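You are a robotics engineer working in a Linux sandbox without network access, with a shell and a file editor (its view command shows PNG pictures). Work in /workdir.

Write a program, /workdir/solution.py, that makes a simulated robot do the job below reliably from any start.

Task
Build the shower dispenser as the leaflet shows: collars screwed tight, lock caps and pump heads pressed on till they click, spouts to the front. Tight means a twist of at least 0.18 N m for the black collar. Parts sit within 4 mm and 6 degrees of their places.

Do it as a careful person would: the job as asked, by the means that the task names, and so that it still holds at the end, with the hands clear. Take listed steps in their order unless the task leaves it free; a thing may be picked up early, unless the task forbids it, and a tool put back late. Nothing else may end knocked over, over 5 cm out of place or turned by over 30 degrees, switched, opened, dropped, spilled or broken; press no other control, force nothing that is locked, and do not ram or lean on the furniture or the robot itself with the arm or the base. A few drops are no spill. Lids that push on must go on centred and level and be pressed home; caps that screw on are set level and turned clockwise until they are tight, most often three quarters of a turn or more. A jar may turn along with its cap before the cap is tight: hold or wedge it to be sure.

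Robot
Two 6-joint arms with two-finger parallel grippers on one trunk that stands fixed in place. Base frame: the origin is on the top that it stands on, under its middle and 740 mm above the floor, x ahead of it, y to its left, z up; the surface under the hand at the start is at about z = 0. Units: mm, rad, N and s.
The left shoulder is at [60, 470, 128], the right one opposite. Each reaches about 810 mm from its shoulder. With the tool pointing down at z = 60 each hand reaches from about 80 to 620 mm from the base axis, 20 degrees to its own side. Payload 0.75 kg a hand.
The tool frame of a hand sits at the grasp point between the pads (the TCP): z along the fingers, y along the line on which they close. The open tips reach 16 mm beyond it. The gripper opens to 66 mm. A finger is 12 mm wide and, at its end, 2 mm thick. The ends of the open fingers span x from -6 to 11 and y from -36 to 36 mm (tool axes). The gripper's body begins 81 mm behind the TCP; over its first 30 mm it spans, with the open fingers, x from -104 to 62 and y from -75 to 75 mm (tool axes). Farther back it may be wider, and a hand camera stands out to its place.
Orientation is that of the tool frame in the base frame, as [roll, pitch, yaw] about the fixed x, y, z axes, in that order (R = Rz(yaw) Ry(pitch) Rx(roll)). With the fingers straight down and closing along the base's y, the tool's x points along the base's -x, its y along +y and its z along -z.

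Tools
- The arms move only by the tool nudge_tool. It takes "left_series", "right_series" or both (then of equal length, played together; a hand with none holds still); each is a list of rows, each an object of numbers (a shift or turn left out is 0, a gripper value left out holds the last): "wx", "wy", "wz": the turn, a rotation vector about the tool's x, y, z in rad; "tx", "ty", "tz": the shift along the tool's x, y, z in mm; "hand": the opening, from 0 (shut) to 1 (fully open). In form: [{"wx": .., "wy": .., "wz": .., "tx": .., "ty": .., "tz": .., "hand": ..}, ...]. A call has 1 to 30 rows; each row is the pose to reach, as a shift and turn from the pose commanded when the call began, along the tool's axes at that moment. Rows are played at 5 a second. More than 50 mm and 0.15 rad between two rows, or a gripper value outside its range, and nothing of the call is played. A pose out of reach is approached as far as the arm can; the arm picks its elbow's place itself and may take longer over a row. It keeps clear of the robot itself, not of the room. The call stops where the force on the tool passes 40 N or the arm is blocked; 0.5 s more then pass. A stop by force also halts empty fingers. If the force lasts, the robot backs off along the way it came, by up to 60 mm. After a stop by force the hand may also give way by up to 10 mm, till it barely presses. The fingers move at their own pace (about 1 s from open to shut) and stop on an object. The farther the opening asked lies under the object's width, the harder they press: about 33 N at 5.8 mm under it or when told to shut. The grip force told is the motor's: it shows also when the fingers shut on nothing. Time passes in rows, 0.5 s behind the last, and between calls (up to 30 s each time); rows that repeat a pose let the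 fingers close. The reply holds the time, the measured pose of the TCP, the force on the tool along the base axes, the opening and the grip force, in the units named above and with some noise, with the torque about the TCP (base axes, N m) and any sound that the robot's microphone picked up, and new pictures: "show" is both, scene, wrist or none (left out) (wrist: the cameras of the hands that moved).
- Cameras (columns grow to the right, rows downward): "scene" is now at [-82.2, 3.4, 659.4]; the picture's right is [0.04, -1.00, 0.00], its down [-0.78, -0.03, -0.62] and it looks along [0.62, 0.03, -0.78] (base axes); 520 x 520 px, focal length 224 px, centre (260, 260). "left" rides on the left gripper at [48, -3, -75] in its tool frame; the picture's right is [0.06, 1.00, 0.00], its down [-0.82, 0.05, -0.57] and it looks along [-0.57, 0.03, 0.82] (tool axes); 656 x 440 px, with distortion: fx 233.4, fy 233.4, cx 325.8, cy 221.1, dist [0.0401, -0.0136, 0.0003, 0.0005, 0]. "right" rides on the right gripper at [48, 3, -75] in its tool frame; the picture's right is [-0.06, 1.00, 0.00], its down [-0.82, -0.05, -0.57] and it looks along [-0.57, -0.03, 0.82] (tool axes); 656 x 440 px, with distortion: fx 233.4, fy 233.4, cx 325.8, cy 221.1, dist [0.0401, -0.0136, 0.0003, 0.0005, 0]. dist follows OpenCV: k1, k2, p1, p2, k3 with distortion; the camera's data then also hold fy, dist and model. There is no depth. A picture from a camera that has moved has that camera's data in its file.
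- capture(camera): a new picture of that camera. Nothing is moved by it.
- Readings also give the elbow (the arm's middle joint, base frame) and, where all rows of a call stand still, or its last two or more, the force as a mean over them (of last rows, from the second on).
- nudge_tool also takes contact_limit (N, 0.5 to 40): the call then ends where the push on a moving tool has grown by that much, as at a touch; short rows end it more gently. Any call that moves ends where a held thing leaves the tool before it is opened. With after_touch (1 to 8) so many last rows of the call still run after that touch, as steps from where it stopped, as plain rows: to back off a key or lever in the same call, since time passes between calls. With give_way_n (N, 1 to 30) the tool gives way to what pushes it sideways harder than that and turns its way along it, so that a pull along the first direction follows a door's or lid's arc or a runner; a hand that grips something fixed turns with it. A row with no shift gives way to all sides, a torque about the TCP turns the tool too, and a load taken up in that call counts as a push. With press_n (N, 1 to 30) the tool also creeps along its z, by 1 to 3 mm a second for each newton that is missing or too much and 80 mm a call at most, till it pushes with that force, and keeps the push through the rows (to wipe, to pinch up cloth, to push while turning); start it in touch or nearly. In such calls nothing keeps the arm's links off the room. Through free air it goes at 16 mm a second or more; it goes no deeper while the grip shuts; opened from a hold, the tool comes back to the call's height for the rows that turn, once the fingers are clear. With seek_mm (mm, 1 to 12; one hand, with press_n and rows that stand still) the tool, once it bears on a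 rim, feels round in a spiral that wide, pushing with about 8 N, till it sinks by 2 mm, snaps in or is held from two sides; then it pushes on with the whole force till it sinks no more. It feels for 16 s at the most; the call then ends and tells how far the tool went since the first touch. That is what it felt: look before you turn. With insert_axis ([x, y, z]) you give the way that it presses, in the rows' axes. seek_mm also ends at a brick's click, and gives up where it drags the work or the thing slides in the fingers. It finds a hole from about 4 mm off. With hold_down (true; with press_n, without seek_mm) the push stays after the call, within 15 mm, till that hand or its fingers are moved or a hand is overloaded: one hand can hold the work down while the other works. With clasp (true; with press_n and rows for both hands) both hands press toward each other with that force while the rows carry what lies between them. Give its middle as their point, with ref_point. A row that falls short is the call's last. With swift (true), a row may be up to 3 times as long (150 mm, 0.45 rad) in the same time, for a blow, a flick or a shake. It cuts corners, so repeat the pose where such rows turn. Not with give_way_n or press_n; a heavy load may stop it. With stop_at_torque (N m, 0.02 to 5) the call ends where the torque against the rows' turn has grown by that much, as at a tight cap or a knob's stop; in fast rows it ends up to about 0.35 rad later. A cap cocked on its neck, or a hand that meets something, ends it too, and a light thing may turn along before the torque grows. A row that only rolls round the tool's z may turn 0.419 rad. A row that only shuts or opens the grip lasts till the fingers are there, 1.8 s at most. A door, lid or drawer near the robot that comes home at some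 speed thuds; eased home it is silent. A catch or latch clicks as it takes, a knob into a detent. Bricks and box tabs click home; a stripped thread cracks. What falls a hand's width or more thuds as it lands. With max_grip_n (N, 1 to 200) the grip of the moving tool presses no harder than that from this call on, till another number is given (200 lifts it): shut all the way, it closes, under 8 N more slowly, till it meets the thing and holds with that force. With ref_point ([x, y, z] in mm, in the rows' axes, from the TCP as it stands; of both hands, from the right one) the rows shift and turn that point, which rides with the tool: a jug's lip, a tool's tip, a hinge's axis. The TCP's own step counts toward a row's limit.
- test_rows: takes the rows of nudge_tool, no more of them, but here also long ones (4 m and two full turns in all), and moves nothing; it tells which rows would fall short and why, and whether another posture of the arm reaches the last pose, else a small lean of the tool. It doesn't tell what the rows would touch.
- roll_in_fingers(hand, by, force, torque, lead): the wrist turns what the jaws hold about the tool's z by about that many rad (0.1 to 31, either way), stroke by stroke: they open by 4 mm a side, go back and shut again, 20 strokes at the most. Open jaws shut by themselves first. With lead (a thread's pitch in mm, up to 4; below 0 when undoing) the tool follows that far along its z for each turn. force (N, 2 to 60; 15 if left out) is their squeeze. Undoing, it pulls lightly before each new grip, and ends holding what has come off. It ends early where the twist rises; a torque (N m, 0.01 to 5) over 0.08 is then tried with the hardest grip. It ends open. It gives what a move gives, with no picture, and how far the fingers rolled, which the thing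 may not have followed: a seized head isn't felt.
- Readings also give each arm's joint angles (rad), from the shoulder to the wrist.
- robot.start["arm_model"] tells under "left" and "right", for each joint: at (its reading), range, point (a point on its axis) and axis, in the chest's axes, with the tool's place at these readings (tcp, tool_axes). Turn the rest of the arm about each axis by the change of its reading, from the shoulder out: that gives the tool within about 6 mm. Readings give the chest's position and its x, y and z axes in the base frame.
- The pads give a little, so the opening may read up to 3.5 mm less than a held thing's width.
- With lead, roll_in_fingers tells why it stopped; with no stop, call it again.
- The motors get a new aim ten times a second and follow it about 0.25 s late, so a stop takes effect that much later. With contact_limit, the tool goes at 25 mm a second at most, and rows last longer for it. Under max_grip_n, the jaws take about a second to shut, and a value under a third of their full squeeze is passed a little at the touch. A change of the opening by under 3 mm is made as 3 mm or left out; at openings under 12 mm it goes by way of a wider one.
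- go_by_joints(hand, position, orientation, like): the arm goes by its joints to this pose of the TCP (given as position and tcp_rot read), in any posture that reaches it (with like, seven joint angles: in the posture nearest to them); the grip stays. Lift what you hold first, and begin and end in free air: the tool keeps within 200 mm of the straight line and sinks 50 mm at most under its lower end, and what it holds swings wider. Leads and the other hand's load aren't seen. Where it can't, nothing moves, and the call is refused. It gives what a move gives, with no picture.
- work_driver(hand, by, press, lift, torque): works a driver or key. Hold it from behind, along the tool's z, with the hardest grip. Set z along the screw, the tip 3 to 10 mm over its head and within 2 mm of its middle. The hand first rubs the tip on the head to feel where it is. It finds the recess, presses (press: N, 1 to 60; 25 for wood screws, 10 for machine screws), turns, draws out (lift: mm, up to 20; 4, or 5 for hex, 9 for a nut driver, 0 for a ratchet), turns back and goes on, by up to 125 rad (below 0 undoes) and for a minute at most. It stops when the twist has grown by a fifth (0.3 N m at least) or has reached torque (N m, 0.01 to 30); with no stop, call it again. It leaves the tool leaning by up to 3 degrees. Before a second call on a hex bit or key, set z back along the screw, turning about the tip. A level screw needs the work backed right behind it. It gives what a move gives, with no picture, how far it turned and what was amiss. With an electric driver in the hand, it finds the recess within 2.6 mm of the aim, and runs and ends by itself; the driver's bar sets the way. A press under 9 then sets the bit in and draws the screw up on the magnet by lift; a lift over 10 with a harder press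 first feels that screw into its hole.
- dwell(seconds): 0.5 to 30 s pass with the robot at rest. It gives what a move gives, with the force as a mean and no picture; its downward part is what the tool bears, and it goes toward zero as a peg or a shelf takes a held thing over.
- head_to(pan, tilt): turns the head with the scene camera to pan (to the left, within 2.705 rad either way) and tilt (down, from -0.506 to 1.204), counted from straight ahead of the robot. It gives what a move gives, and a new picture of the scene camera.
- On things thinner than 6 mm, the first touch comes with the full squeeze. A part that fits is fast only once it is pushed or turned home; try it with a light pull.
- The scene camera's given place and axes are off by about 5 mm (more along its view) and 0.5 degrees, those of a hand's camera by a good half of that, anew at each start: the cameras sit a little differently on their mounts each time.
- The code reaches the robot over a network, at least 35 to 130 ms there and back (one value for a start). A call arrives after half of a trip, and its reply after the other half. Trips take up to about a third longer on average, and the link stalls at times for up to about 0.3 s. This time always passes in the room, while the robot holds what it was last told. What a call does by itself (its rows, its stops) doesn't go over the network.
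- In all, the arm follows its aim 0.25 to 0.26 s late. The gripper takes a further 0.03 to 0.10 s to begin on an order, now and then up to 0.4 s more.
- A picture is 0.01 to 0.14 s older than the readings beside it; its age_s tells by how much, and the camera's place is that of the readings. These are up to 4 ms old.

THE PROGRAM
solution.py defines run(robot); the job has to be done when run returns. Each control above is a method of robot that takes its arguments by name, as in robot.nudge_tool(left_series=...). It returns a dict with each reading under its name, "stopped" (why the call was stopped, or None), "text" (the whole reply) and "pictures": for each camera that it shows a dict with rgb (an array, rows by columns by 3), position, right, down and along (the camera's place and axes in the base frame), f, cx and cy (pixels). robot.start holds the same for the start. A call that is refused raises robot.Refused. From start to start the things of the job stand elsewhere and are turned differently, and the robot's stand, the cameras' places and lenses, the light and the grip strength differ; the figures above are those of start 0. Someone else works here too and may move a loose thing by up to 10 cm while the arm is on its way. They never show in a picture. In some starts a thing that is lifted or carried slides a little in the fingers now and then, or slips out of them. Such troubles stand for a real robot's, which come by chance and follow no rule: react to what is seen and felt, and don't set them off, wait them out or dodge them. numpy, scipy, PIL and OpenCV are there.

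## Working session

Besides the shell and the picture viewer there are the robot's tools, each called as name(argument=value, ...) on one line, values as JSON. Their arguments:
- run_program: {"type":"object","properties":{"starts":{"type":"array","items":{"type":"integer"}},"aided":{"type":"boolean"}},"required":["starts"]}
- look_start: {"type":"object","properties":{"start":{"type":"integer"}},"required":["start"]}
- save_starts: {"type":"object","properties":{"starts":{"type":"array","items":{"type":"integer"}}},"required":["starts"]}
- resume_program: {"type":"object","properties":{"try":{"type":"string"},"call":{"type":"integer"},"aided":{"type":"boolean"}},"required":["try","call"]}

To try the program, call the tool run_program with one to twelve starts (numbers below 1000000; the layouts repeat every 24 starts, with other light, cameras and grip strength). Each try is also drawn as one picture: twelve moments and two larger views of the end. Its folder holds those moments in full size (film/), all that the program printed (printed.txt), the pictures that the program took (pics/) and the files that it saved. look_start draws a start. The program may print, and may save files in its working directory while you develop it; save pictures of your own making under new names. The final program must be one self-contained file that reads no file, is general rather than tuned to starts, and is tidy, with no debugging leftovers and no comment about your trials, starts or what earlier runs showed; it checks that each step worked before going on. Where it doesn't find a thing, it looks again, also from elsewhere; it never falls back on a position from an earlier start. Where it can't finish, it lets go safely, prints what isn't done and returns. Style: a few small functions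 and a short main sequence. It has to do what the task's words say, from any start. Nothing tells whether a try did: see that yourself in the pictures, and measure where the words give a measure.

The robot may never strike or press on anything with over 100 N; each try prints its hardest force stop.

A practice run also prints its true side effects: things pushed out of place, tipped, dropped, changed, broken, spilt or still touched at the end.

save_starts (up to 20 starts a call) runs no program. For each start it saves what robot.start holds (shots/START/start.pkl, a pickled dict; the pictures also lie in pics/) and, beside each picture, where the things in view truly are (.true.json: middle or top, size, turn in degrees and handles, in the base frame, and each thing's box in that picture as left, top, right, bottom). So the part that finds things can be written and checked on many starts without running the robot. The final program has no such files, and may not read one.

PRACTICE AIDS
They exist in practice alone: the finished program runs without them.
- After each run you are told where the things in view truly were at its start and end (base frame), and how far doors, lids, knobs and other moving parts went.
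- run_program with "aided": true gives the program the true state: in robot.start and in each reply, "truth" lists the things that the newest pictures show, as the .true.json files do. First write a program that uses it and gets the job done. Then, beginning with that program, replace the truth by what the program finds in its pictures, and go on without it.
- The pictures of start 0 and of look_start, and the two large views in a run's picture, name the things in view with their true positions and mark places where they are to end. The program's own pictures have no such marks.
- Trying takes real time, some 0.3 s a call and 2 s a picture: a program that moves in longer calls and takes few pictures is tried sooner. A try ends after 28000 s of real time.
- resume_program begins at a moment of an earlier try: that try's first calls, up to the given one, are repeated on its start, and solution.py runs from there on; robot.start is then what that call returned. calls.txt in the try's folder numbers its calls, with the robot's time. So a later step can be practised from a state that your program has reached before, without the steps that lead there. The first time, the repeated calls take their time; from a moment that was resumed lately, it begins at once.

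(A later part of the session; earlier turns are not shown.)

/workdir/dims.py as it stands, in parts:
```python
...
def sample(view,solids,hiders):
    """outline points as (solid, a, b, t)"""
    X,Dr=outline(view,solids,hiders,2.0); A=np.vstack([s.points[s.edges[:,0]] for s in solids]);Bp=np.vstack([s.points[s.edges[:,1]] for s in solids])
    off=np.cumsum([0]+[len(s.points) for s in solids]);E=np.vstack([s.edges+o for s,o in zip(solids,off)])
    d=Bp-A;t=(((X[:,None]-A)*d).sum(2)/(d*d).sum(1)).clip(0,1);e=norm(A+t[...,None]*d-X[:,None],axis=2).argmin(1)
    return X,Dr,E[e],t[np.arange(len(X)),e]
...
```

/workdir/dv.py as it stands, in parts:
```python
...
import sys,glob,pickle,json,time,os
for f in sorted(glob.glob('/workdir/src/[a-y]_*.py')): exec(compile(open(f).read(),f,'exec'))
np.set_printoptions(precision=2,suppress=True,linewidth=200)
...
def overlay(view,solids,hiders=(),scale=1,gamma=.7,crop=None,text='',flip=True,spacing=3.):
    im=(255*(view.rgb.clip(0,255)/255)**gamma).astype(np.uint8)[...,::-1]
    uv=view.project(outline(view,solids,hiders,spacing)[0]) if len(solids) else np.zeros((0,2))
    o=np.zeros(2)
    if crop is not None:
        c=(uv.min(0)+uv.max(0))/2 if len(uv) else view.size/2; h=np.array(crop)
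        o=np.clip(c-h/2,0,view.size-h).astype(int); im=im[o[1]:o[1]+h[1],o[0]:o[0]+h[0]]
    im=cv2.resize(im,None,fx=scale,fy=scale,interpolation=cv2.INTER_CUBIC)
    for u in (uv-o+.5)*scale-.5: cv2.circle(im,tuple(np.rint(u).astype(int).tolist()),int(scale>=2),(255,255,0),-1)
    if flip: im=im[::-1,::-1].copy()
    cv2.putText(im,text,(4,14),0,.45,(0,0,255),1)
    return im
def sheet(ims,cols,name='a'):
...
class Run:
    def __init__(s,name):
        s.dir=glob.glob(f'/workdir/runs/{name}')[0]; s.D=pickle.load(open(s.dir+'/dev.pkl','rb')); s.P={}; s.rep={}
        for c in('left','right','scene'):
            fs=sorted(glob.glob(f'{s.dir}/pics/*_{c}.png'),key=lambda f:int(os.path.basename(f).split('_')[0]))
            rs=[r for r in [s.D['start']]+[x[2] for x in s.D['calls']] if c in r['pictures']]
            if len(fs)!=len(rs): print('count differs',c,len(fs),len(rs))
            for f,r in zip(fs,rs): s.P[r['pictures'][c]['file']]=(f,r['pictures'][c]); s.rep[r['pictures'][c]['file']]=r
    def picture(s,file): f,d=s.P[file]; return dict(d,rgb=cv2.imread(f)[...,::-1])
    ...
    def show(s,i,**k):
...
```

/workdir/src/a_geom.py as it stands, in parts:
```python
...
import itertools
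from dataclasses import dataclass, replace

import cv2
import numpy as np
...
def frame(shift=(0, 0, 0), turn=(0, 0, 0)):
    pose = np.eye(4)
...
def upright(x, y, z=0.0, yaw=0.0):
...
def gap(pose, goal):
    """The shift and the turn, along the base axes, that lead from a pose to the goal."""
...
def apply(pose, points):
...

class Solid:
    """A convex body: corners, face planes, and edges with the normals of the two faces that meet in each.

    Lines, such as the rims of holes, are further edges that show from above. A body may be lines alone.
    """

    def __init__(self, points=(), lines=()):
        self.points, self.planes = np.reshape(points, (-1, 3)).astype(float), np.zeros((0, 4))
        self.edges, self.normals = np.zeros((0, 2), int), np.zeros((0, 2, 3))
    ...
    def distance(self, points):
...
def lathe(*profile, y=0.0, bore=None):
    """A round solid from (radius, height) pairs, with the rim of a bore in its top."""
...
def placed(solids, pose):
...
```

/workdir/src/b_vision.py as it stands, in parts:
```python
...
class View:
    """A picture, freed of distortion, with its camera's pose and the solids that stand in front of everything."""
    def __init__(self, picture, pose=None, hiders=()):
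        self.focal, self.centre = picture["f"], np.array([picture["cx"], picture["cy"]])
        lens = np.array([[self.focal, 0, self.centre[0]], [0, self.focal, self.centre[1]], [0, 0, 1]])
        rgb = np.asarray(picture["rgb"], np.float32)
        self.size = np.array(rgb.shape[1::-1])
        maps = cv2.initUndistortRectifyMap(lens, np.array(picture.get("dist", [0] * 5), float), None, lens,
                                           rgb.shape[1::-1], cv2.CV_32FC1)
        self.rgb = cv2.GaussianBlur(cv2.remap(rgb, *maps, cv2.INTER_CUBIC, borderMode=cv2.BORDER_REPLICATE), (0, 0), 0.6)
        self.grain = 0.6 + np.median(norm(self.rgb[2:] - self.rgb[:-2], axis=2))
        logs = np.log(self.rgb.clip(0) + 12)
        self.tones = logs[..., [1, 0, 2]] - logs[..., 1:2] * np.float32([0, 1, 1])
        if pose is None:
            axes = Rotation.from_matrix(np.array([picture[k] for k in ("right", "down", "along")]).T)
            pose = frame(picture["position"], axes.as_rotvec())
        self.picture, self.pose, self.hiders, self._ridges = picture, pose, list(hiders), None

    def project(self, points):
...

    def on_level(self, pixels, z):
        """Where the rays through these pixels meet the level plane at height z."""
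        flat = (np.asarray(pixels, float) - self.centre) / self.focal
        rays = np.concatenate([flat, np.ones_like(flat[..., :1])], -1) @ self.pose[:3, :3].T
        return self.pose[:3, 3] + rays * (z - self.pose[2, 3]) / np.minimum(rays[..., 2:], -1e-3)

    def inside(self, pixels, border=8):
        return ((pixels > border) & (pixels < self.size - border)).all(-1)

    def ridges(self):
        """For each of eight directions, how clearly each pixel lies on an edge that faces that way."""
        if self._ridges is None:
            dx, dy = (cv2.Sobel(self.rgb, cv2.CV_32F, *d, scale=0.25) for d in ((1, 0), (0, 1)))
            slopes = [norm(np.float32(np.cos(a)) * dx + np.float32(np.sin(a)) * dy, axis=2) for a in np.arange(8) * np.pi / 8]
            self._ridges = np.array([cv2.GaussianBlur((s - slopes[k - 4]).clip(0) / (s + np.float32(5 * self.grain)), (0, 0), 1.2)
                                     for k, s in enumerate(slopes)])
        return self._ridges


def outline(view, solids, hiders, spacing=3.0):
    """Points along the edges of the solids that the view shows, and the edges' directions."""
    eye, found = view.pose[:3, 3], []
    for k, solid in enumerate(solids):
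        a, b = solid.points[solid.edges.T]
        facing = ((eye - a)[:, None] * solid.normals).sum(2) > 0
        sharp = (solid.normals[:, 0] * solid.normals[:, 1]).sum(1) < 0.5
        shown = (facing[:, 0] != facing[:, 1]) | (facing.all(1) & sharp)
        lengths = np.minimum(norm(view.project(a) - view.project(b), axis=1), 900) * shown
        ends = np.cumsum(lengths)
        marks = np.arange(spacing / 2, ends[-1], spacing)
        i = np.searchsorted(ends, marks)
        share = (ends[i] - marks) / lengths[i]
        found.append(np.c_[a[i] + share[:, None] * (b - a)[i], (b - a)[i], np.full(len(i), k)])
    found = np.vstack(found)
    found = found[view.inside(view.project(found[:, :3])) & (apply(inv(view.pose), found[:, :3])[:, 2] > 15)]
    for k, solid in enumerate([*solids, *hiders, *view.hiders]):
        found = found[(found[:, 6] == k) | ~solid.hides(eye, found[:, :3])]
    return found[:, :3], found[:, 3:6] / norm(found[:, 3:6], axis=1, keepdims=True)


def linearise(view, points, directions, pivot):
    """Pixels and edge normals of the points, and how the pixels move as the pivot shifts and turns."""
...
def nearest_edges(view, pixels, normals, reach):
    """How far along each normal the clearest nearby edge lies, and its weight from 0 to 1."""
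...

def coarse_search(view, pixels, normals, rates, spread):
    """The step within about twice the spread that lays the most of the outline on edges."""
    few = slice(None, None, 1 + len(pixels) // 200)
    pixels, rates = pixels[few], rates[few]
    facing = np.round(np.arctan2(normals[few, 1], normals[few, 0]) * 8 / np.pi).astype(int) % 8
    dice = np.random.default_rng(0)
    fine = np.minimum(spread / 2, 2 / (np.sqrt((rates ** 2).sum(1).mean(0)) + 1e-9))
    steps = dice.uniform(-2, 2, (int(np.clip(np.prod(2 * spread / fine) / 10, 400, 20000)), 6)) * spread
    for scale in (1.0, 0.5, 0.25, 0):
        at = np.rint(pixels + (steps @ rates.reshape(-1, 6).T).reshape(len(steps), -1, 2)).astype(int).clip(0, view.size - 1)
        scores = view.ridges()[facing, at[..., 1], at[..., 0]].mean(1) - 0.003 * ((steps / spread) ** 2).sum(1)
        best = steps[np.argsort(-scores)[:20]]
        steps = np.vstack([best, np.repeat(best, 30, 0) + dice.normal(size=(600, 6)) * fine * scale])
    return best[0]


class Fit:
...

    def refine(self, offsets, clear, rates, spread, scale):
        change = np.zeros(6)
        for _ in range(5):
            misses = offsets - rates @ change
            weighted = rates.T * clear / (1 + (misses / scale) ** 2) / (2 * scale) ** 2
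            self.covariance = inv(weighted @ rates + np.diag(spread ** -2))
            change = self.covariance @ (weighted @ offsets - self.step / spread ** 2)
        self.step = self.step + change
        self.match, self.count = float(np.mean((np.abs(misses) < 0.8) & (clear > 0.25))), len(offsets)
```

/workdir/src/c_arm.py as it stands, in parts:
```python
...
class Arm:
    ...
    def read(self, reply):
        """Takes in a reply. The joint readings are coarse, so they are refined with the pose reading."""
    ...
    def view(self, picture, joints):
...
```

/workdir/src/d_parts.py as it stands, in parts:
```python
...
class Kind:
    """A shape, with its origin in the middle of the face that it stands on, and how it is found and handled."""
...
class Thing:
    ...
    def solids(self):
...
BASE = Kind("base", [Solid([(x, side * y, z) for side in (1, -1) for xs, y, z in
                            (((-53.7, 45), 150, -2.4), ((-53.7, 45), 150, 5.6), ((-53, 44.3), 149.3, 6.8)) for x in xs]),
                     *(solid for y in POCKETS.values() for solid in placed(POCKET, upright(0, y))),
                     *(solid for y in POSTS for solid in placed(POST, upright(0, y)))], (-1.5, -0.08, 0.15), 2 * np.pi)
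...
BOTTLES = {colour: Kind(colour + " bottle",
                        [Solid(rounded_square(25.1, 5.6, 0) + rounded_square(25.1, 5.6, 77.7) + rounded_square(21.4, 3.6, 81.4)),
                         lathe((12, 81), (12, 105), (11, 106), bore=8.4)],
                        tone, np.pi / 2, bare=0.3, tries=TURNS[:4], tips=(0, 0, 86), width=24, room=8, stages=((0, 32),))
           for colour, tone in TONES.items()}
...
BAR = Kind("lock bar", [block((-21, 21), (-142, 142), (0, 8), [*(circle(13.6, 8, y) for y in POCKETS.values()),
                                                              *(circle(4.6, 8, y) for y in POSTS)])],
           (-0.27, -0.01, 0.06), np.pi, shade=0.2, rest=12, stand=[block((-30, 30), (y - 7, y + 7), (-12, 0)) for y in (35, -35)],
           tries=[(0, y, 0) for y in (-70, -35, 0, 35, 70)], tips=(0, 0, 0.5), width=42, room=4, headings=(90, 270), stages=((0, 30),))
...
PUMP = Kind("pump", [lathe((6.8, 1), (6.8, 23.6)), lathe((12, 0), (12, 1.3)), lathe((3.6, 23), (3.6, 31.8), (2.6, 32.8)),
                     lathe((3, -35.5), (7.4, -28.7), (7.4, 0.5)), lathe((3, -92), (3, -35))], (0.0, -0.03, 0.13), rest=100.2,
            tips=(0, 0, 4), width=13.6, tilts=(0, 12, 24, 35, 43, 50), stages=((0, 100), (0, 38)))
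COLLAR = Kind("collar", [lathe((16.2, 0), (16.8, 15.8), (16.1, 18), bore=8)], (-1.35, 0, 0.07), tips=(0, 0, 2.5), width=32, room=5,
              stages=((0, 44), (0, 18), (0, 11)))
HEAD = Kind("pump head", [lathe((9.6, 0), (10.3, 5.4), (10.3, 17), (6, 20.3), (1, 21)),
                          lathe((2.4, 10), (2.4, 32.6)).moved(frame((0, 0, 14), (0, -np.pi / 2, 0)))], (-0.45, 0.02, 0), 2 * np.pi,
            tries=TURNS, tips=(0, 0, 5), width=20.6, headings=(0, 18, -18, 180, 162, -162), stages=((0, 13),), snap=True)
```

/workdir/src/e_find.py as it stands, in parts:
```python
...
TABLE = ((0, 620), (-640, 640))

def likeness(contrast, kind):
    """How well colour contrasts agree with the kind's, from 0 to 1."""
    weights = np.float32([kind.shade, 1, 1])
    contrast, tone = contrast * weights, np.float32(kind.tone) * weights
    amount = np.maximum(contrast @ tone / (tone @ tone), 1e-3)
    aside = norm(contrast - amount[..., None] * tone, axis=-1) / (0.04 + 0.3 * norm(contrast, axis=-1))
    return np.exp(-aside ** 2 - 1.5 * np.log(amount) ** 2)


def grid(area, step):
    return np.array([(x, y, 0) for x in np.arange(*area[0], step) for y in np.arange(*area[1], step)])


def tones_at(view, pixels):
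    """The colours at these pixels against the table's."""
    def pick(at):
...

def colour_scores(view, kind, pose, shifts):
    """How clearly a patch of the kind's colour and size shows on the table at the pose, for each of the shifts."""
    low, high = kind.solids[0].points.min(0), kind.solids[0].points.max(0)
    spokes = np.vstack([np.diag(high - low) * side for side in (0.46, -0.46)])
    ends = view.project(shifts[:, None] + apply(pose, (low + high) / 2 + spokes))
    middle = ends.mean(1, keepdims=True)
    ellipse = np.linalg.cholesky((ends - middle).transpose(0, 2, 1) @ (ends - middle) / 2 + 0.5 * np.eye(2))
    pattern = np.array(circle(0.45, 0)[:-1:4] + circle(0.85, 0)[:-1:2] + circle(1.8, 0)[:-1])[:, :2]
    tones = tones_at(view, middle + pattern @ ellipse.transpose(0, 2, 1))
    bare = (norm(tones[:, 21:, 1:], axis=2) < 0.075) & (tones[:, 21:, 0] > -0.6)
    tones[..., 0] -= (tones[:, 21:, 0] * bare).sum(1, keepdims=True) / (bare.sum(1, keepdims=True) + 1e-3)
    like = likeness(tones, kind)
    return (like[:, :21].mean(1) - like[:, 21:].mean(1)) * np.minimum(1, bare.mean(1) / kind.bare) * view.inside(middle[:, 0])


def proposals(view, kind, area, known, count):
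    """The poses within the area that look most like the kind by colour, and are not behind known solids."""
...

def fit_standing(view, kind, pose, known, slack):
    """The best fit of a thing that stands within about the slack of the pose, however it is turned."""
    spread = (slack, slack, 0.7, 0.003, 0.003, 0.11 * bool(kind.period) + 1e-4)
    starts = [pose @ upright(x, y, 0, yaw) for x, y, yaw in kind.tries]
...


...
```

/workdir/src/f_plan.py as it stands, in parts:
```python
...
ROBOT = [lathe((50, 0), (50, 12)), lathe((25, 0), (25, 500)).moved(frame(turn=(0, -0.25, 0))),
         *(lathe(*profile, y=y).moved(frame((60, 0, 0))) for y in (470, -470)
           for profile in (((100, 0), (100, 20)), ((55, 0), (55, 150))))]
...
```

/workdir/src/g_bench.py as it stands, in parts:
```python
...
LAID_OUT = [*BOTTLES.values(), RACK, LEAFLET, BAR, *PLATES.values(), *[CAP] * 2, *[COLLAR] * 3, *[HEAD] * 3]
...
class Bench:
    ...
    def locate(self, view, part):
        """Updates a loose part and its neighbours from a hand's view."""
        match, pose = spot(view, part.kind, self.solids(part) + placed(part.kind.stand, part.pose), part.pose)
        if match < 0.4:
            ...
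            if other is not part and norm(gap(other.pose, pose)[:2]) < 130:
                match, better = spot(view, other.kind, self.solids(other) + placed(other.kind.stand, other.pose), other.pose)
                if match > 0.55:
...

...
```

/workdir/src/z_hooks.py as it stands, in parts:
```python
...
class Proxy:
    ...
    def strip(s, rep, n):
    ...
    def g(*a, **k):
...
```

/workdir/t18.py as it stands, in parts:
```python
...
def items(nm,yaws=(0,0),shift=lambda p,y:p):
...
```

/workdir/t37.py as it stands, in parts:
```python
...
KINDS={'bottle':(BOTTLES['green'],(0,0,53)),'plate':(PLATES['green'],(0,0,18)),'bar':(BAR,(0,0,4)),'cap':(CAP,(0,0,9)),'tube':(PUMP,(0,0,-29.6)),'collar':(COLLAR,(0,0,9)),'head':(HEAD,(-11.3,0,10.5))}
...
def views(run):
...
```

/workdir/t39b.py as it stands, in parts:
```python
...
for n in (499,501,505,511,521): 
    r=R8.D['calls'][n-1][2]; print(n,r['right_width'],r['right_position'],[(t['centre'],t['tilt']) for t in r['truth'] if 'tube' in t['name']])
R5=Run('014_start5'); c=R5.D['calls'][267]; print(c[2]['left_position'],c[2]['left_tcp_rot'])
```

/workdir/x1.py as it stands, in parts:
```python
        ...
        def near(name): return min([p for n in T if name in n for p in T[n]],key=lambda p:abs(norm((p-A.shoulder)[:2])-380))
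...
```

View /workdir/v/a.png

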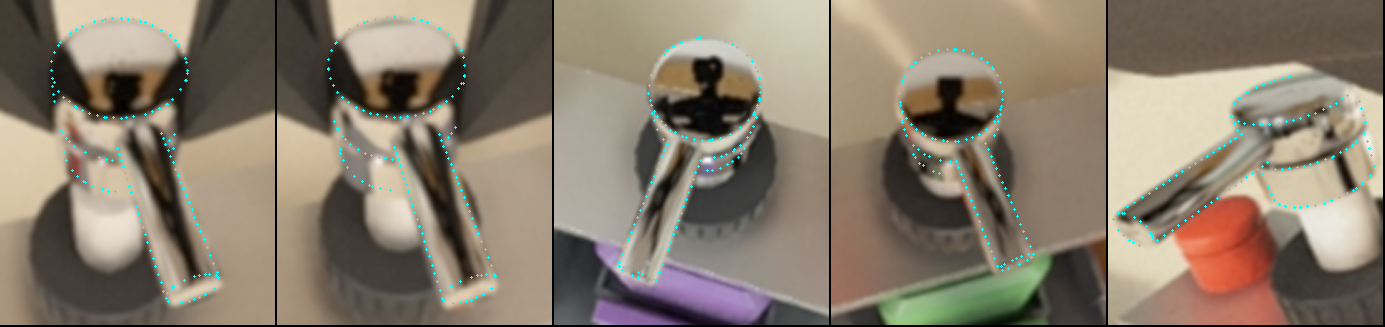

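```bash
cd /workdir; cp -r src src_014; python3 - <<'EOF'
import re
def sub(f,a,b,n=1):
    s=open(f).read(); assert a in s,(f,a); open(f,'w').write(s.replace(a,b,n))
f='src/b_vision.py'
sub(f,'''        self.picture, self.pose, self.hiders, self._ridges = picture, pose, list(hiders), None
''','''        self.picture, self.pose, self.hiders = picture, pose, list(hiders)
        self.table = self.table_tone()
''')
sub(f,'''    def on_level(self, pixels, z):
        """Where the rays through these pixels meet the level plane at height z."""
        flat = (np.asarray(pixels, float) - self.centre) / self.focal
        rays = np.concatenate([flat, np.ones_like(flat[..., :1])], -1) @ self.pose[:3, :3].T
        return self.pose[:3, 3] + rays * (z - self.pose[2, 3]) / np.minimum(rays[..., 2:], -1e-3)

''','')
s=open(f).read(); i=s.index('    def ridges(self):'); j=s.index('def outline(')
s=s[:i]+'''    def pick(self, image, pixels):
        at = np.rint(pixels).astype(int).clip(0, self.size - 1)
        return image[at[..., 1], at[..., 0]]

    def table_tone(self):
        pixels = self.project(grid(((50, 520), (-560, 560)), 16))
        tones = self.pick(self.tones, pixels[self.inside(pixels)])
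        if len(tones) < 20:
            tones = self.tones[::16, ::16].reshape(-1, 3)
        return np.median(tones[tones[:, 0] >= np.percentile(tones[:, 0], 40)], axis=0)

    def paint(self, kind):
        """How well each pixel agrees with the kind's colour; None for grey and shiny kinds."""
        return likeness(self.tones - self.table, kind) if norm(kind.tone) > 0.7 else None

    @cached_property
    def ridges(self):
        """For each of eight directions, how clearly each pixel lies on an edge that faces that way."""
        dx, dy = (cv2.Sobel(self.rgb, cv2.CV_32F, *d, scale=0.25) for d in ((1, 0), (0, 1)))
        slopes = [norm(np.float32(np.cos(a)) * dx + np.float32(np.sin(a)) * dy, axis=2) for a in np.arange(8) * np.pi / 8]
        return np.array([cv2.GaussianBlur((s - slopes[k - 4]).clip(0) / (s + np.float32(5 * self.grain)), (0, 0), 1.2)
                         for k, s in enumerate(slopes)])


def likeness(contrast, kind):
    """How well colour contrasts agree with the kind's, from 0 to 1."""
    weights = np.float32([kind.shade, 1, 1])
    contrast, tone = contrast * weights, np.float32(kind.tone) * weights
    amount = np.maximum(contrast @ tone / (tone @ tone), 1e-3)
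    aside = norm(contrast - amount[..., None] * tone, axis=-1) / (0.04 + 0.3 * norm(contrast, axis=-1))
    return np.exp(-aside ** 2 - 1.5 * np.log(amount) ** 2)


'''+s[j:]
i=s.index('def coarse_search('); j=s.index('    def refine(')
s=s[:i]+'''def inward(view, solids, pixels, normals):
    """Short steps into the solids' silhouette from these points of their outline; zero at the points within it."""
    mask = np.zeros(view.size[::-1], np.int32)
    for solid in solids:
        cv2.fillConvexPoly(mask, cv2.convexHull(np.rint(view.project(solid.points)).astype(np.int32)), 1)
    steps = 2.5 * normals
    return steps * (view.pick(mask, pixels + steps) - view.pick(mask, pixels - steps))[:, None]


def coarse_search(view, pixels, normals, rates, spread, paint, inwards):
    """The step within about twice the spread that lays the most of the outline on edges, and around the paint."""
    few = slice(None, None, 1 + len(pixels) // 200)
    pixels, rates, inwards = pixels[few], rates[few], inwards[few]
    facing = np.round(np.arctan2(normals[few, 1], normals[few, 0]) * 8 / np.pi).astype(int) % 8
    dice = np.random.default_rng(0)
    fine = np.minimum(spread / 2, 2 / (np.sqrt((rates ** 2).sum(1).mean(0)) + 1e-9))
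    steps = dice.uniform(-2, 2, (int(np.clip(np.prod(2 * spread / fine) / 10, 400, 20000)), 6)) * spread
    for scale in (1.0, 0.5, 0.25, 0):
        at = np.rint(pixels + (steps @ rates.reshape(-1, 6).T).reshape(len(steps), -1, 2)).astype(int).clip(0, view.size - 1)
        scores = view.ridges[facing, at[..., 1], at[..., 0]].mean(1) - 0.003 * ((steps / spread) ** 2).sum(1)
        if paint is not None:
            scores += 0.5 * (view.pick(paint, at + inwards) - view.pick(paint, at - inwards)).mean(1)
        best = steps[np.argsort(-scores)[:20]]
        steps = np.vstack([best, np.repeat(best, 30, 0) + dice.normal(size=(600, 6)) * fine * scale])
    return best[0]


class Fit:
    """Lays solids over a view. They may shift and turn about the pivot's axes by about the given spread.

    move carries them to where they are seen; match is the share of their outline that lies on edges there.
    With paint, fill and spill tell how much of it lies just inside and just outside. With near, only the
    outline close to that solid counts.
    """

    def __init__(self, view, solids, pivot, spread, hiders=(), paint=None, near=None):
        spread = np.array(spread, float)
        self.step, self.move, self.match, self.count = np.zeros(6), np.eye(4), 0.0, 0
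        self.covariance, self.fill, self.spill = np.diag(spread ** 2), 1.0, 0.0
        for reach in (0, 3, 2, 1.5, 1.5):
            moved = placed(solids, self.move)
            points, directions = outline(view, moved, hiders, near)
            if len(points) < 12:
                self.match = 0.0
                return
            pixels, normals, rates = linearise(view, points, directions, pivot @ frame(self.step[:3]))
            inwards = 0 * normals if paint is None else inward(view, moved, pixels, normals)
            if reach:
                self.refine(*nearest_edges(view, pixels, normals, reach), (normals[..., None] * rates).sum(1), spread, reach / 3)
            else:
                self.step = coarse_search(view, pixels, normals, rates, spread, paint, inwards)
            self.move = pivot @ frame(self.step[:3], self.step[3:]) @ inv(pivot)
        if inwards.any():
            self.fill, self.spill = (view.pick(paint, pixels + side * inwards)[inwards.any(1)].mean() for side in (1, -1))

'''+s[j:]
s=s.replace('def outline(view, solids, hiders, spacing=3.0):','def outline(view, solids, hiders, near=None, spacing=3.0):')
s=s.replace('''    for k, solid in enumerate([*solids, *hiders, *view.hiders]):''','''    if near:
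        found = found[near.distance(found[:, :3]) < 25]
    for k, solid in enumerate([*solids, *hiders, *view.hiders]):''')
open(f,'w').write(s)
f='src/a_geom.py'
sub(f,'from dataclasses import dataclass, replace\n','from dataclasses import dataclass, replace\nfrom functools import cached_property\n')
sub(f,'''class Solid:''','''def grid(area, step):
    return np.array([(x, y, 0) for x in np.arange(*area[0], step) for y in np.arange(*area[1], step)])


class Solid:''')
f='src/e_find.py'
s=open(f).read(); i=s.index('def likeness('); j=s.index('def colour_scores(')
s=s[:i]+s[j:]
s=s.replace('tones = tones_at(view, middle + pattern @ ellipse.transpose(0, 2, 1))','tones = view.pick(view.tones, middle + pattern @ ellipse.transpose(0, 2, 1)) - view.table')
i=s.index('def fit_standing(')
s=s[:i]+'''def fit_standing(view, kind, pose, known, slack, paint):
    """The best fit of a thing that stands within about the slack of the pose, however it is turned, and its pose then."""
    def fitted(start, share):
        spread = (slack * share, slack * share, 1.5 - 0.8 * share, 0.003, 0.003, 0.11 * share * bool(kind.period) + 1e-4)
        fit = Fit(view, placed(kind.solids, start), start, spread, known + placed(kind.stand, start), paint)
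        return fit, fit.move @ start

    _, pose = max((fitted(pose @ upright(x, y, 0, yaw), 1) for x, y, yaw in kind.tries), key=lambda pair: pair[0].match)
    return fitted(pose, 0.4)


def spot(view, kind, known, guess=None):
    """The likeliest pose of such a thing, near the guess if there is one, and how well its outline matches there."""
    size, paint = np.ptp(kind.solids[0].points, axis=0).max(), view.paint(kind)
    area = TABLE if guess is None else guess[:2, 3:] + (-125, 125)
    found = [(0.0, 0.0, None)]
    for pose in proposals(view, kind, area, known, 6 if guess is None else 3) + [guess] * (guess is not None):
        fit, pose = fit_standing(view, kind, pose, known, np.clip(size / 12, 3 if guess is None else 5, 20), paint)
        match, colour = fit.match * fit.count / (fit.count + 12), colour_scores(view, kind, pose, np.zeros((1, 3)))[0]
        if colour > 0.05 or norm(kind.tone[1:]) < 0.3:
            far = 0 if guess is None else norm(gap(guess, pose)[:2]) / 120
            score = np.sqrt(max(colour, 0) + 0.1) * (0.15 + match ** 2) * (0.2 + max(fit.fill - fit.spill, 0))
            found.append((score / (1 + far ** 2), match, pose))
    return max(found, key=lambda entry: entry[0])[1:]
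'''
open(f,'w').write(s)
f='src/d_parts.py'
sub(f,'''[lathe((9.6, 0), (10.3, 5.4), (10.3, 17), (6, 20.3), (1, 21)),
                          lathe((2.4, 10), (2.4, 32.6)).moved(frame((0, 0, 14), (0, -np.pi / 2, 0)))]''','''[lathe((10.3, 9.8), (10.3, 19.8), (7.5, 20.7), (1, 21)), lathe((9.3, 0), (9.3, 10.5)),
                          lathe((3.3, 10), (3.3, 32.5)).moved(frame((0, 0, 15), (0, -np.pi / 2, 0)))]''')
sub('src/g_bench.py','self.solids(part) + placed(part.kind.stand, part.pose), part.pose','self.solids(part), part.pose')
sub('src/g_bench.py','self.solids(other) + placed(other.kind.stand, other.pose), other.pose','self.solids(other), other.pose')
sub('dv.py','outline(view,solids,hiders,spacing)','outline(view,solids,hiders,None,spacing)')
sub('dims.py','outline(view,solids,hiders,2.0)','outline(view,solids,hiders,None,2.0)')
EOF
export OMP_NUM_THREADS=1 OPENBLAS_NUM_THREADS=1; time python3 t23.py 0.46 $(seq 0 23) 014_start1 014_start3 014_start5 014_start8 014_start11 014_start14
```

```text
0.46  1:bottle21,plate341,plate257,plate83,head19 2:head436 3:plate107,plate317 4:head381 5:plate21,head651 6:plate264,head20 7:plate198,plate738,head21 8:plate245 9:bottle25,plate335 10:plate269,plate225 11:plate176 12:plate239 13:plate230,plate252 14:plate149 15:plate140,plate109 16:rack56,plate105,plate386,cap64 17:plate186,plate249,head20    21:plate178,head24 22:plate135 23:bottle189,plate20 014_start1:plate241,plate181  014_start5:plate134  014_start11:plate178,plate161 014_start14:head343
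real	6m11.767s
user	10m48.680s
sys	0m43.247s
```

```bash
cd /workdir; python3 - <<'EOF'
def sub(f,a,b,n=1):
    s=open(f).read(); assert a in s,(f,a); open(f,'w').write(s.replace(a,b,n))
f='src/e_find.py'
s=open(f).read(); i=s.index('def fit_standing(')
s=s[:i]+'''def fit_standing(view, kind, pose, known, close):
    """The best fit of a thing that stands about at the pose, however it is turned, and its pose then."""
    slack = np.clip(np.ptp(kind.solids[0].points, axis=0).max() / 12, 5 if close else 3, 20)
    paint, stand = (view.paint(kind), kind.stand) if close else (None, ())

    def fitted(start, share):
        spread = (slack * share, slack * share, 1.2 if close else 0.7, 0.003, 0.003, 0.11 * share * bool(kind.period) + 1e-4)
        fit = Fit(view, placed(kind.solids, start), start, spread, known + placed(stand, start), paint)
        return fit, fit.move @ start

    _, pose = max((fitted(pose @ upright(x, y, 0, yaw), 1) for x, y, yaw in kind.tries), key=lambda pair: pair[0].match)
    return fitted(pose, 0.4)


def spot(view, kind, known, guess=None):
    """The likeliest pose of such a thing, near the guess if there is one, and how well its outline matches there."""
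    close, found = guess is not None, [(0.0, 0.0, None)]
    area = guess[:2, 3:] + (-125, 125) if close else TABLE
    for pose in proposals(view, kind, area, known, 3 if close else 6) + [guess] * close:
        fit, pose = fit_standing(view, kind, pose, known, close)
        match, colour = fit.match * fit.count / (fit.count + 12), colour_scores(view, kind, pose, np.zeros((1, 3)))[0]
        if colour > 0.05 or norm(kind.tone[1:]) < 0.3:
            far = norm(gap(guess, pose)[:2]) / 120 if close else 0
            score = np.sqrt(max(colour, 0) + 0.1) * (0.15 + match ** 2) * (0.2 + max(fit.fill - fit.spill, 0))
            found.append((score / (1 + far ** 2), match, pose))
    return max(found, key=lambda entry: entry[0])[1:]
'''
open(f,'w').write(s)
sub('src/b_vision.py','''        return likeness(self.tones - self.table, kind) if norm(kind.tone) > 0.7 else None
''','''        if kind not in self.paints:
            self.paints[kind] = likeness(self.tones - self.table, kind) if norm(kind.tone) > 0.7 else None
        return self.paints[kind]
''')
sub('src/b_vision.py','self.table = self.table_tone()','self.table, self.paints = self.table_tone(), {}')
EOF
export OMP_NUM_THREADS=1 OPENBLAS_NUM_THREADS=1; time python3 t23.py 0.46 $(seq 0 23) 014_start1 014_start3 014_start5 014_start8 014_start11 014_start14
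```

```text
0.46  1:bottle21,plate255,head19 2:head436  4:head1000 5:plate20,head651  7:bottle20  9:bottle19      15:plate25 16:rack55,cap64       23:bottle805 014_start1:plate22,plate19  014_start5:plate26   014_start14:head343
real	5m55.059s
user	10m18.347s
sys	0m39.071s
```

```bash
cd /workdir; export OMP_NUM_THREADS=1 OPENBLAS_NUM_THREADS=1; mkdir -p old && cd old && rm -rf * && cp ../t23.py . && sed 's#/workdir/src/#/workdir/src_014/#' ../dv.py > dv.py && ln -s ../shots shots && python3 t23.py 0.46 1 2 4 5 16 23 014_start14 014_start5; cd ..; cat > t43.py <<'EOF'
from dv import *
r=Run('014_start14'); f=[k for k in r.P if 'scene' in k][1]; v=View(r.picture(f))
print([(t['centre'][:2],t['yaw']) for t in r.rep[f]['truth'] if 'head' in t['name']])
known=list(ROBOT); S=[]
for kind in [BASE,*LAID_OUT]:
    sc,p=spot(v,kind,known)
    if p is not None: known+=placed(kind.solids,p); S+=placed(kind.solids,p)
    if kind is HEAD: print(sc,p[:2,3])
sheet([overlay(v,S,scale=2,flip=False)[180:800]],1)
EOF
python3 t43.py
```

```text
0.46 1:bottle22,plate20  4:head1021  16:rack56,cap64 23:bottle805  014_start5:plate25
[([261.0, -349.0], 106.0), ([163.0, -384.0], 20.0), ([249.0, -417.0], -98.0)]
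0.4666666666666667 [ 171.56 -373.55]
0.39285714285714285 [ 264.21 -411.3 ]
0.4 [374.38  -2.13]
```

View /workdir/v/a.png

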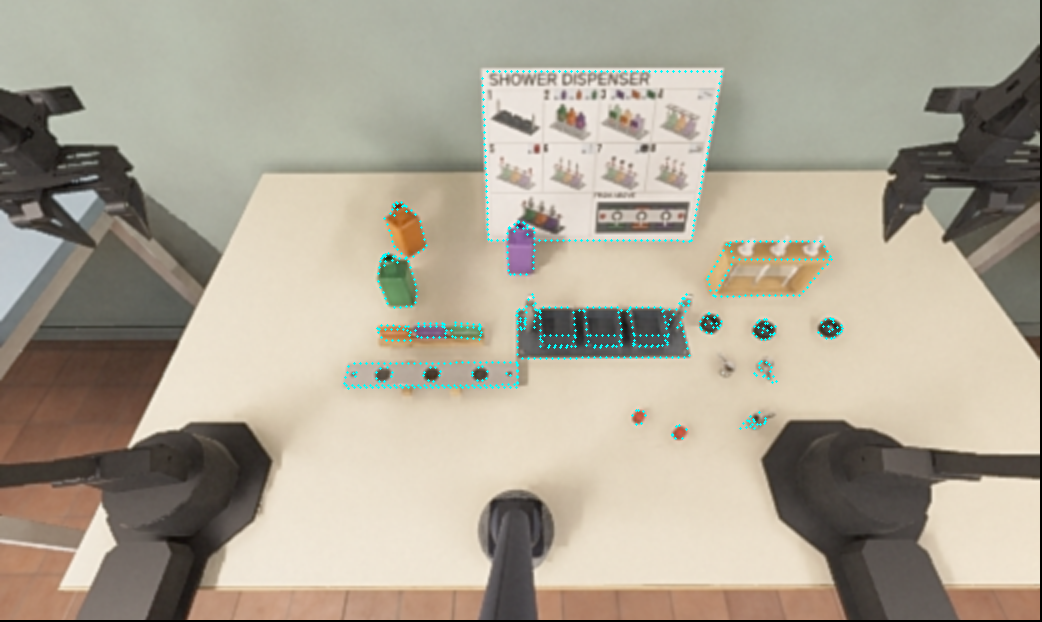

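```bash
cd /workdir; export OMP_NUM_THREADS=1 OPENBLAS_NUM_THREADS=1; python3 - <<'EOF'
def sub(f,a,b,n=1):
    s=open(f).read(); assert a in s,(f,a); open(f,'w').write(s.replace(a,b,n))
sub('src/d_parts.py','[lathe((10.3, 9.8), (10.3, 19.8), (7.5, 20.7), (1, 21)), lathe((9.3, 0), (9.3, 10.5)),','[lathe((9.3, 0), (9.3, 19)), lathe((10.3, 9.8), (10.3, 19.8), (7.5, 20.7), (1, 21)),')
EOF
cat > t44.py <<'EOF'
from t37 import *
import t37
from multiprocessing import Pool
OLDHEAD=Kind('h',[lathe((9.6, 0), (10.3, 5.4), (10.3, 17), (6, 20.3), (1, 21))],(0,0,0)); KINDS['head']=(OLDHEAD,KINDS['head'][1])
def one(s):
    R,V=views('014_start%d'%s); E=collections.defaultdict(list); out=[]
    T0=R.D['start']['truth']; P=max([t['centre'] for t in T0 if 'tube' in t['name']],key=lambda p:p[1]); xb,yb=round(P[0]-99.5,-1)+4,50*round((P[1]+244)/50)
    for n,fl,i,j,P,B in V:
        if n not in('collar','head','tube','bar') or len(E[n,80*round(P[1,3]/80)])>5: continue
        v,S,f=R.fit(i); v.hiders=v.hiders[-4:]; y=80*round(P[1,3]/80); k=HEAD if n=='head' else KINDS[n][0]; tr=R.rep[fl]['truth']
        if n=='head': Pw=B@P; P=inv(B)@Fit(v,placed(k.solids,Pw),Pw,(1.5,1.5,2,.02,.02,.03)).move@Pw
        held=placed(k.solids,B@P); bar=placed(BAR.solids,B@upright(0,0,87.7))*(n!='bar')
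        if n in('collar','head'): G=placed(PUMP.solids,B@upright(0,y,112))+placed(BOTTLES['green'].solids[1:],B@upright(0,y,6))*(n=='collar'); gn='tube'; z=106 if n=='collar' else 136; bar+=placed(COLLAR.solids,B@upright(0,y,100))*(n=='head')
        elif n=='tube': G=placed(BOTTLES['green'].solids[1:],B@upright(0,y,6)); gn='bottle'; z=112
        else: G=sum([placed(BOTTLES['green'].solids[1:],B@upright(0,yy,6)) for yy in(80,0,-80)],[]); gn='bottle'; z=87.7
        goal=B@upright(0,y,z); g=Fit(v,G,goal,(1.5,1.5,.2,1e-4,1e-4,1e-4),held+bar,near=k.solids[0].moved(goal))
        c=apply(P,KINDS[n][1])+(xb,yb,0); T=[t for t in tr if n in t['name'] and norm(np.array(t['centre'])-c)<8]
        H=[np.array(t['centre'][:2])-(0,yy) for t in tr for yy in ((80,0,-80) if n=='bar' else (0,)) if gn in t['name'] and norm(np.array(t['centre'][:2])-(xb,yb+y+yy))<6]
        if T and H: E[n,y].append(np.r_[(c[:2]-g.step[:2]-(xb,yb+y))-(T[0]['centre'][:2]-np.mean(H,0)),g.step[:2],g.match,g.count])
    return '\n'.join(['start %d'%s]+['  %-6s%4d n%d err %s sd %s local %s m %.2f n %d'%(*k,len(e),np.round(np.mean(e,0)[:2],1),np.round(np.std(e,0)[:2],1),np.round(np.mean(e,0)[2:4],1),*np.mean(e,0)[4:]) for k,e in E.items() if e])
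print('\n'.join(Pool(2).map(one,(1,3,5,8,11))))
EOF
python3 t44.py
```

```text
start 1
  bar      0 n1 err [-0.7 -0. ] sd [0. 0.] local [0. 0.] m 0.00 n 0
  tube    80 n3 err [-0.   0.2] sd [0.1 0.2] local [0.1 0.3] m 0.29 n 15
  tube     0 n3 err [-0.1  0.4] sd [0.2 0.4] local [ 0.4 -0.2] m 0.85 n 45
  tube   -80 n3 err [0.7 0.5] sd [0.2 0.4] local [-0.3  0.3] m 0.81 n 39
  collar  80 n6 err [-0.2  0.4] sd [0.5 1.3] local [ 0.5 -2.3] m 0.63 n 59
  collar   0 n4 err [0.3 0.2] sd [0.2 0.3] local [ 0. -0.] m 0.72 n 62
  collar -80 n4 err [ 0.3 -0.2] sd [0.1 0.4] local [0.1 0.2] m 0.93 n 45
  head    80 n1 err [-0.   0.8] sd [0. 0.] local [0. 0.] m 0.00 n 0
  head     0 n2 err [-3.1 -0.6] sd [0.5 0.3] local [1.5 0.4] m 0.80 n 26
  head   -80 n1 err [ 1.8 -0.8] sd [0. 0.] local [-0.4 -0.1] m 0.47 n 15
start 3
  bar      0 n3 err [-1.2 -0.3] sd [0.1 0.2] local [0. 0.] m 0.00 n 0
  tube    80 n3 err [ 0.1 -1. ] sd [0.3 0.5] local [ 0.1 -0.1] m 0.24 n 17
  tube     0 n2 err [0.7 0.3] sd [0.3 0.4] local [-0.9  0.3] m 0.80 n 44
  tube   -80 n2 err [0.5 0.1] sd [0.3 0.2] local [-0.6  0.6] m 0.82 n 39
  collar  80 n6 err [-0.4 -0.6] sd [0.4 0.6] local [0.2 1.6] m 0.69 n 70
start 5
  bar      0 n2 err [-0.2  1. ] sd [0.5 0.1] local [0. 0.] m 0.00 n 0
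  tube    80 n3 err [0.1 0.4] sd [0.4 0.5] local [-1.4  0.5] m 0.64 n 39
  tube     0 n3 err [0.  0.8] sd [0.1 0.5] local [-0.5  0.1] m 0.91 n 33
  tube   -80 n3 err [0.7 1. ] sd [0.3 0.3] local [-0.4  0.2] m 0.77 n 35
  collar  80 n5 err [-0.1 -0.3] sd [0.4 0.4] local [-0.5  1. ] m 0.64 n 68
  collar   0 n6 err [-0.7 -0.3] sd [1.2 1.1] local [-0.3 -0.5] m 0.74 n 36
  collar -80 n6 err [ 0.2 -0.1] sd [0.4 0.5] local [-0.4  0.5] m 0.91 n 35
start 8
  bar      0 n6 err [-1.1  1.9] sd [0.3 0.3] local [0. 0.] m 0.00 n 0
  tube    80 n3 err [0.4 0.5] sd [0.2 0.1] local [-0.  -0.1] m 0.24 n 16
  tube     0 n2 err [0.1 0.7] sd [0.1 0.3] local [-1.   0.7] m 0.89 n 42
start 11
  bar      0 n5 err [-0.2  1.6] sd [0.3 0.9] local [0. 0.] m 0.00 n 0
  tube    80 n2 err [-0.1  0.6] sd [0.4 0.8] local [-0.2 -0.4] m 0.40 n 32
  tube     0 n3 err [0.8 2. ] sd [0.5 0.4] local [-0.3  0.6] m 0.85 n 50
  tube   -80 n3 err [0.  0.6] sd [0.4 0.3] local [-0.7 -0. ] m 0.79 n 41
  collar  80 n6 err [-0.4 -1.2] sd [0.5 0.6] local [1.2 0.9] m 0.72 n 74
  collar   0 n4 err [-1.  -0.7] sd [0.4 0.6] local [-0.7  2. ] m 0.75 n 60
  collar -80 n4 err [-0.7 -0.3] sd [0.1 0.3] local [-1.3 -0.1] m 0.91 n 46
  head    80 n2 err [-0.   0.3] sd [0.1 0.3] local [-0.3  1.5] m 0.84 n 19
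  head     0 n3 err [ 0.3 -0.4] sd [0.2 0.1] local [ 0.1 -0.1] m 0.31 n 4
  head   -80 n1 err [-3.1  0.1] sd [0. 0.] local [0. 0.] m 0.00 n 0
```

```bash
cd /workdir; cat > t45.py <<'EOF'
from dv import *
import re
def rel(run,lo,hi,a,b):
    R=Run(run); L=[l for l in open(R.dir+'/dev.txt') if ' LOWER ' in l]
    for l in L:
        n=int(l[1:].split()[0])
        if lo<=n<=hi:
            m=max(k for k in range(n) if R.D['calls'][k][2]['pictures']); T=R.D['calls'][m][2]['truth']
            A=[t for t in T if a in t['name'] and t['centre'][2]>110]; A=max(A,key=lambda t:t['centre'][2]); B=min([t for t in T if b in t['name']],key=lambda t:norm(np.subtract(t['centre'],A['centre'])[:2]))
            side=list(R.D['calls'][m][2]['pictures'])[0]; p=lambda k:np.array(R.D['calls'][k][2][side+'_position'])
            print(n,'true',np.subtract(A['centre'],B['centre'])[:2],'tilts',A['tilt'],B['tilt'],'then moved',(p(n-1)-p(m)).round(1)[:2],re.sub(r' F .*','',l.split('LOWER')[1].strip()))
    return R
R=rel('014_start5',895,1000,'collar','tube'); print(); rel('014_start11',735,820,'collar','tube')
F=R.D['fits']; ids=[i for i,f in enumerate(F) if f['who'].startswith('in_hand') and 895<int(f['file'].split('_')[0])<925]
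ims=[]
for i in (ids[0],ids[2],ids[-1]):
    v,S,f=R.fit(i); v2,S2,f2=R.fit(i+1); v.hiders=v.hiders[-4:]
    ims.append(overlay(v,placed(S,f['move'])+[s for s in placed(S2,f2['move']) if norm(s.points.mean(0)-S[0].points.mean(0))<50 and len(s.points)>50],scale=2.5,crop=(170,190),text=f['file']))
sheet(ims,3)
EOF
python3 t45.py
```

```text
901 true [-1.  0.] tilts 1 0 then moved [ 0.9 -0.8] 18.2 floor 18 off (-0.0 -0.0 18.2 | -0.0 -0.2 0.2)
904 true [-1.  0.] tilts 1 0 then moved [1.4 1.1] 15.0 floor 11 off (1.0 1.2 15.0 | 0.8 -0.5 -0.1)
914 true [-1. -1.] tilts 0 0 then moved [1.7 1.1] 15.1 floor 11 off (1.7 1.8 15.1 | 0.6 -0.7 0.1)
922 true [-1. -1.] tilts 1 0 then moved [-0.3  1.3] 15.6 floor 11 off (1.2 1.8 15.6 | 0.9 -0.6 0.0)
930 true [-2. -3.] tilts 1 0 then moved [1.4 1.7] 15.9 floor 11 off (0.9 1.9 15.9 | 0.7 -0.5 0.0)
938 true [ 0. -1.] tilts 2 0 then moved [-0.8 -1.1] 15.8 floor 11 off (0.4 0.6 15.8 | 0.5 -0.5 0.3)
946 true [-2. -2.] tilts 1 0 then moved [1.  1.8] 15.8 floor 11 off (0.8 2.5 15.8 | 0.8 -0.3 -0.1)Traceback (most recent call last):
  File "/workdir/t45.py", line 13, in <module>
    R=rel('014_start5',895,1000,'collar','tube'); print(); rel('014_start11',735,820,'collar','tube')
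  File "/workdir/t45.py", line 9, in rel
    A=[t for t in T if a in t['name'] and t['centre'][2]>110]; A=max(A,key=lambda t:t['centre'][2]); B=min([t for t in T if b in t['name']],key=lambda t:norm(np.subtract(t['centre'],A['centre'])[:2]))
                                                                 ~~~^^^^^^^^^^^^^^^^^^^^^^^^^^^^^^^
ValueError: max() iterable argument is empty
```

View /workdir/v/a.png

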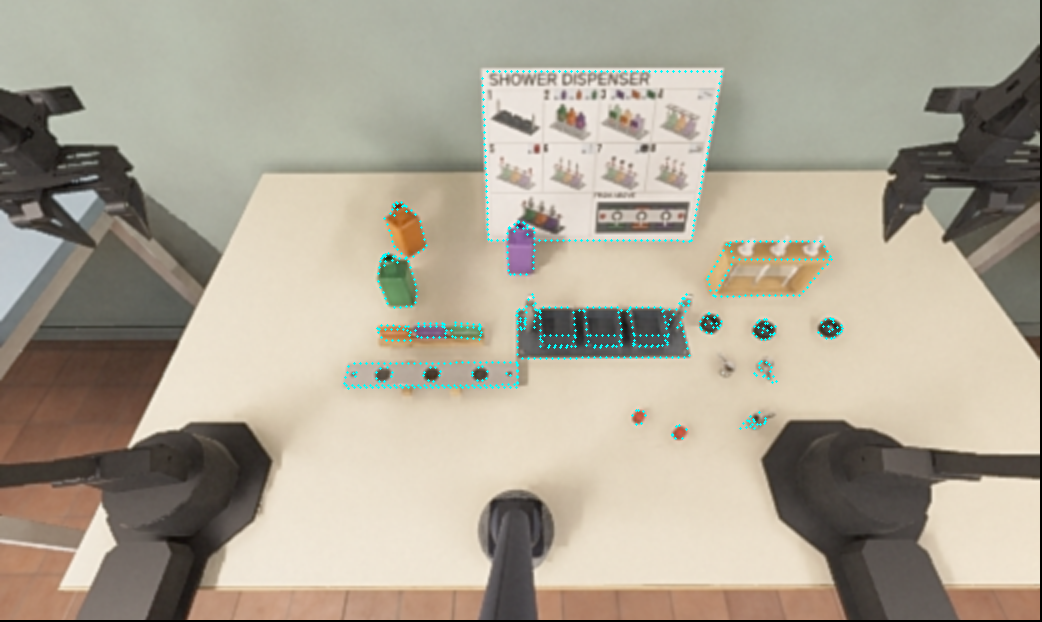

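```bash
cd /workdir; sed -i 's/895,1000/895,946/; s/; print(); rel(.014_start11.*//' t45.py; python3 t45.py >/dev/null; ./lg 014_start5 "INSPECT pump|TAKE collar" 0 900 10 100;  ./lg 014_start11 "INSPECT pump \(|TAKE collar" 0 1100 10 100
```

```text
[497 921] INSPECT pump (-0.7 80.1 112.3 | -0.2 -0.3 44.0)
[536 990] INSPECT pump (-1.7 -0.7 112.0 | -0.5 -0.1 43.4)
[575 1057] INSPECT pump (-1.2 -80.5 111.9 | -0.3 -0.1 58.6)
[585 1080] TAKE collar right tilt 24 cost 5.4 w 31.8
[720 1296] TAKE collar right tilt 12 cost 1.5 w 31.1
[887 1536] TAKE collar right tilt 12 cost 1.0 w 31.8
[471 827] INSPECT pump (-0.3 78.4 112.6 | -0.5 -0.1 45.3)
[517 904] INSPECT pump (-0.9 1.1 111.6 | -0.5 -0.3 30.4)
[559 975] INSPECT pump (-1.2 -80.3 111.5 | -0.6 -0.2 45.9)
[568 994] TAKE collar right tilt 35 cost 6.7 w 30.8
[646 1112] TAKE collar right tilt 35 cost 6.7 w 30.8
[730 1236] TAKE collar right tilt 35 cost 6.7 w 30.8
[931 1534] TAKE collar right tilt 24 cost 2.8 w 31.5
[1067 1751] TAKE collar right tilt 12 cost 0.9 w 31.4
```

View /workdir/v/a.png

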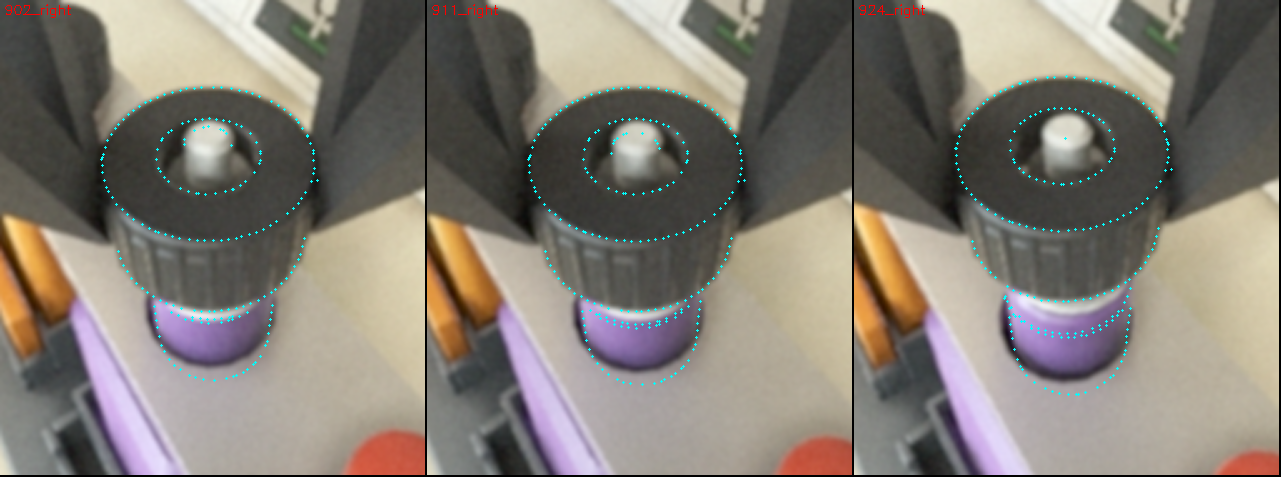

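```bash
cd /workdir; ./lg 014_start5 "register" 896 950 12 110; cat > t46.py <<'EOF'
from dv import *
R=Run('014_start5'); F=R.D['fits']
ids=[i for i,f in enumerate(F) if f['who'].startswith('register') and f['file'] in('902_right','924_right')]
for fl in ('902_right','911_right','924_right'): print([(t['centre'],t['tilt']) for t in R.rep[fl]['truth'] if ('tube' in t['name'] or 'purple d' in t['name'] or 'collar' in t['name']) and t['centre'][1]<-100])
sheet([R.show(i,scale=1.7,spacing=4)[200:,150:950] for i in ids],2)
EOF
python3 t46.py
```

```text
[902 1560]    fit 357 register<line_up 902_right [-0.33 -0.3  -1.35 -0.07  0.2   0.09] m 0.76 n 553
[906 1566]    fit 359 register<line_up 906_right [-0.66 -0.1  -0.51  0.16  0.2   0.14] m 0.73 n 592
[911 1572]    fit 361 register<line_up 911_right [-0.44  0.02 -0.83  0.08  0.24  0.14] m 0.73 n 568
[916 1578]    fit 363 register<line_up 916_right [-0.99 -0.14 -0.43  0.1   0.29  0.25] m 0.74 n 588
[924 1589]    fit 365 register<line_up 924_right [-0.95 -0.31 -0.39  0.14  0.31  0.24] m 0.77 n 589
[928 1594]    fit 367 register<line_up 928_right [-0.85 -0.36 -0.24  0.11  0.35  0.27] m 0.77 n 559
[932 1599]    fit 369 register<line_up 932_right [-0.81 -0.15 -0.44  0.08  0.32  0.24] m 0.76 n 590
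[940 1610]    fit 371 register<line_up 940_right [-1.   -0.22 -0.29  0.07  0.33  0.23] m 0.74 n 585
[943 1613]    fit 373 register<line_up 943_right [-0.96 -0.27 -0.48  0.06  0.33  0.26] m 0.76 n 546
[([234.0, -130.0, 59.0], 0), ([233.0, -131.0, 83.0], 0), ([232.0, -131.0, 133.0], 1)]
[([234.0, -130.0, 59.0], 0), ([234.0, -130.0, 83.0], 0), ([233.0, -131.0, 133.0], 0)]
[([235.0, -129.0, 59.0], 0), ([235.0, -128.0, 83.0], 0), ([234.0, -128.0, 134.0], 2)]
```

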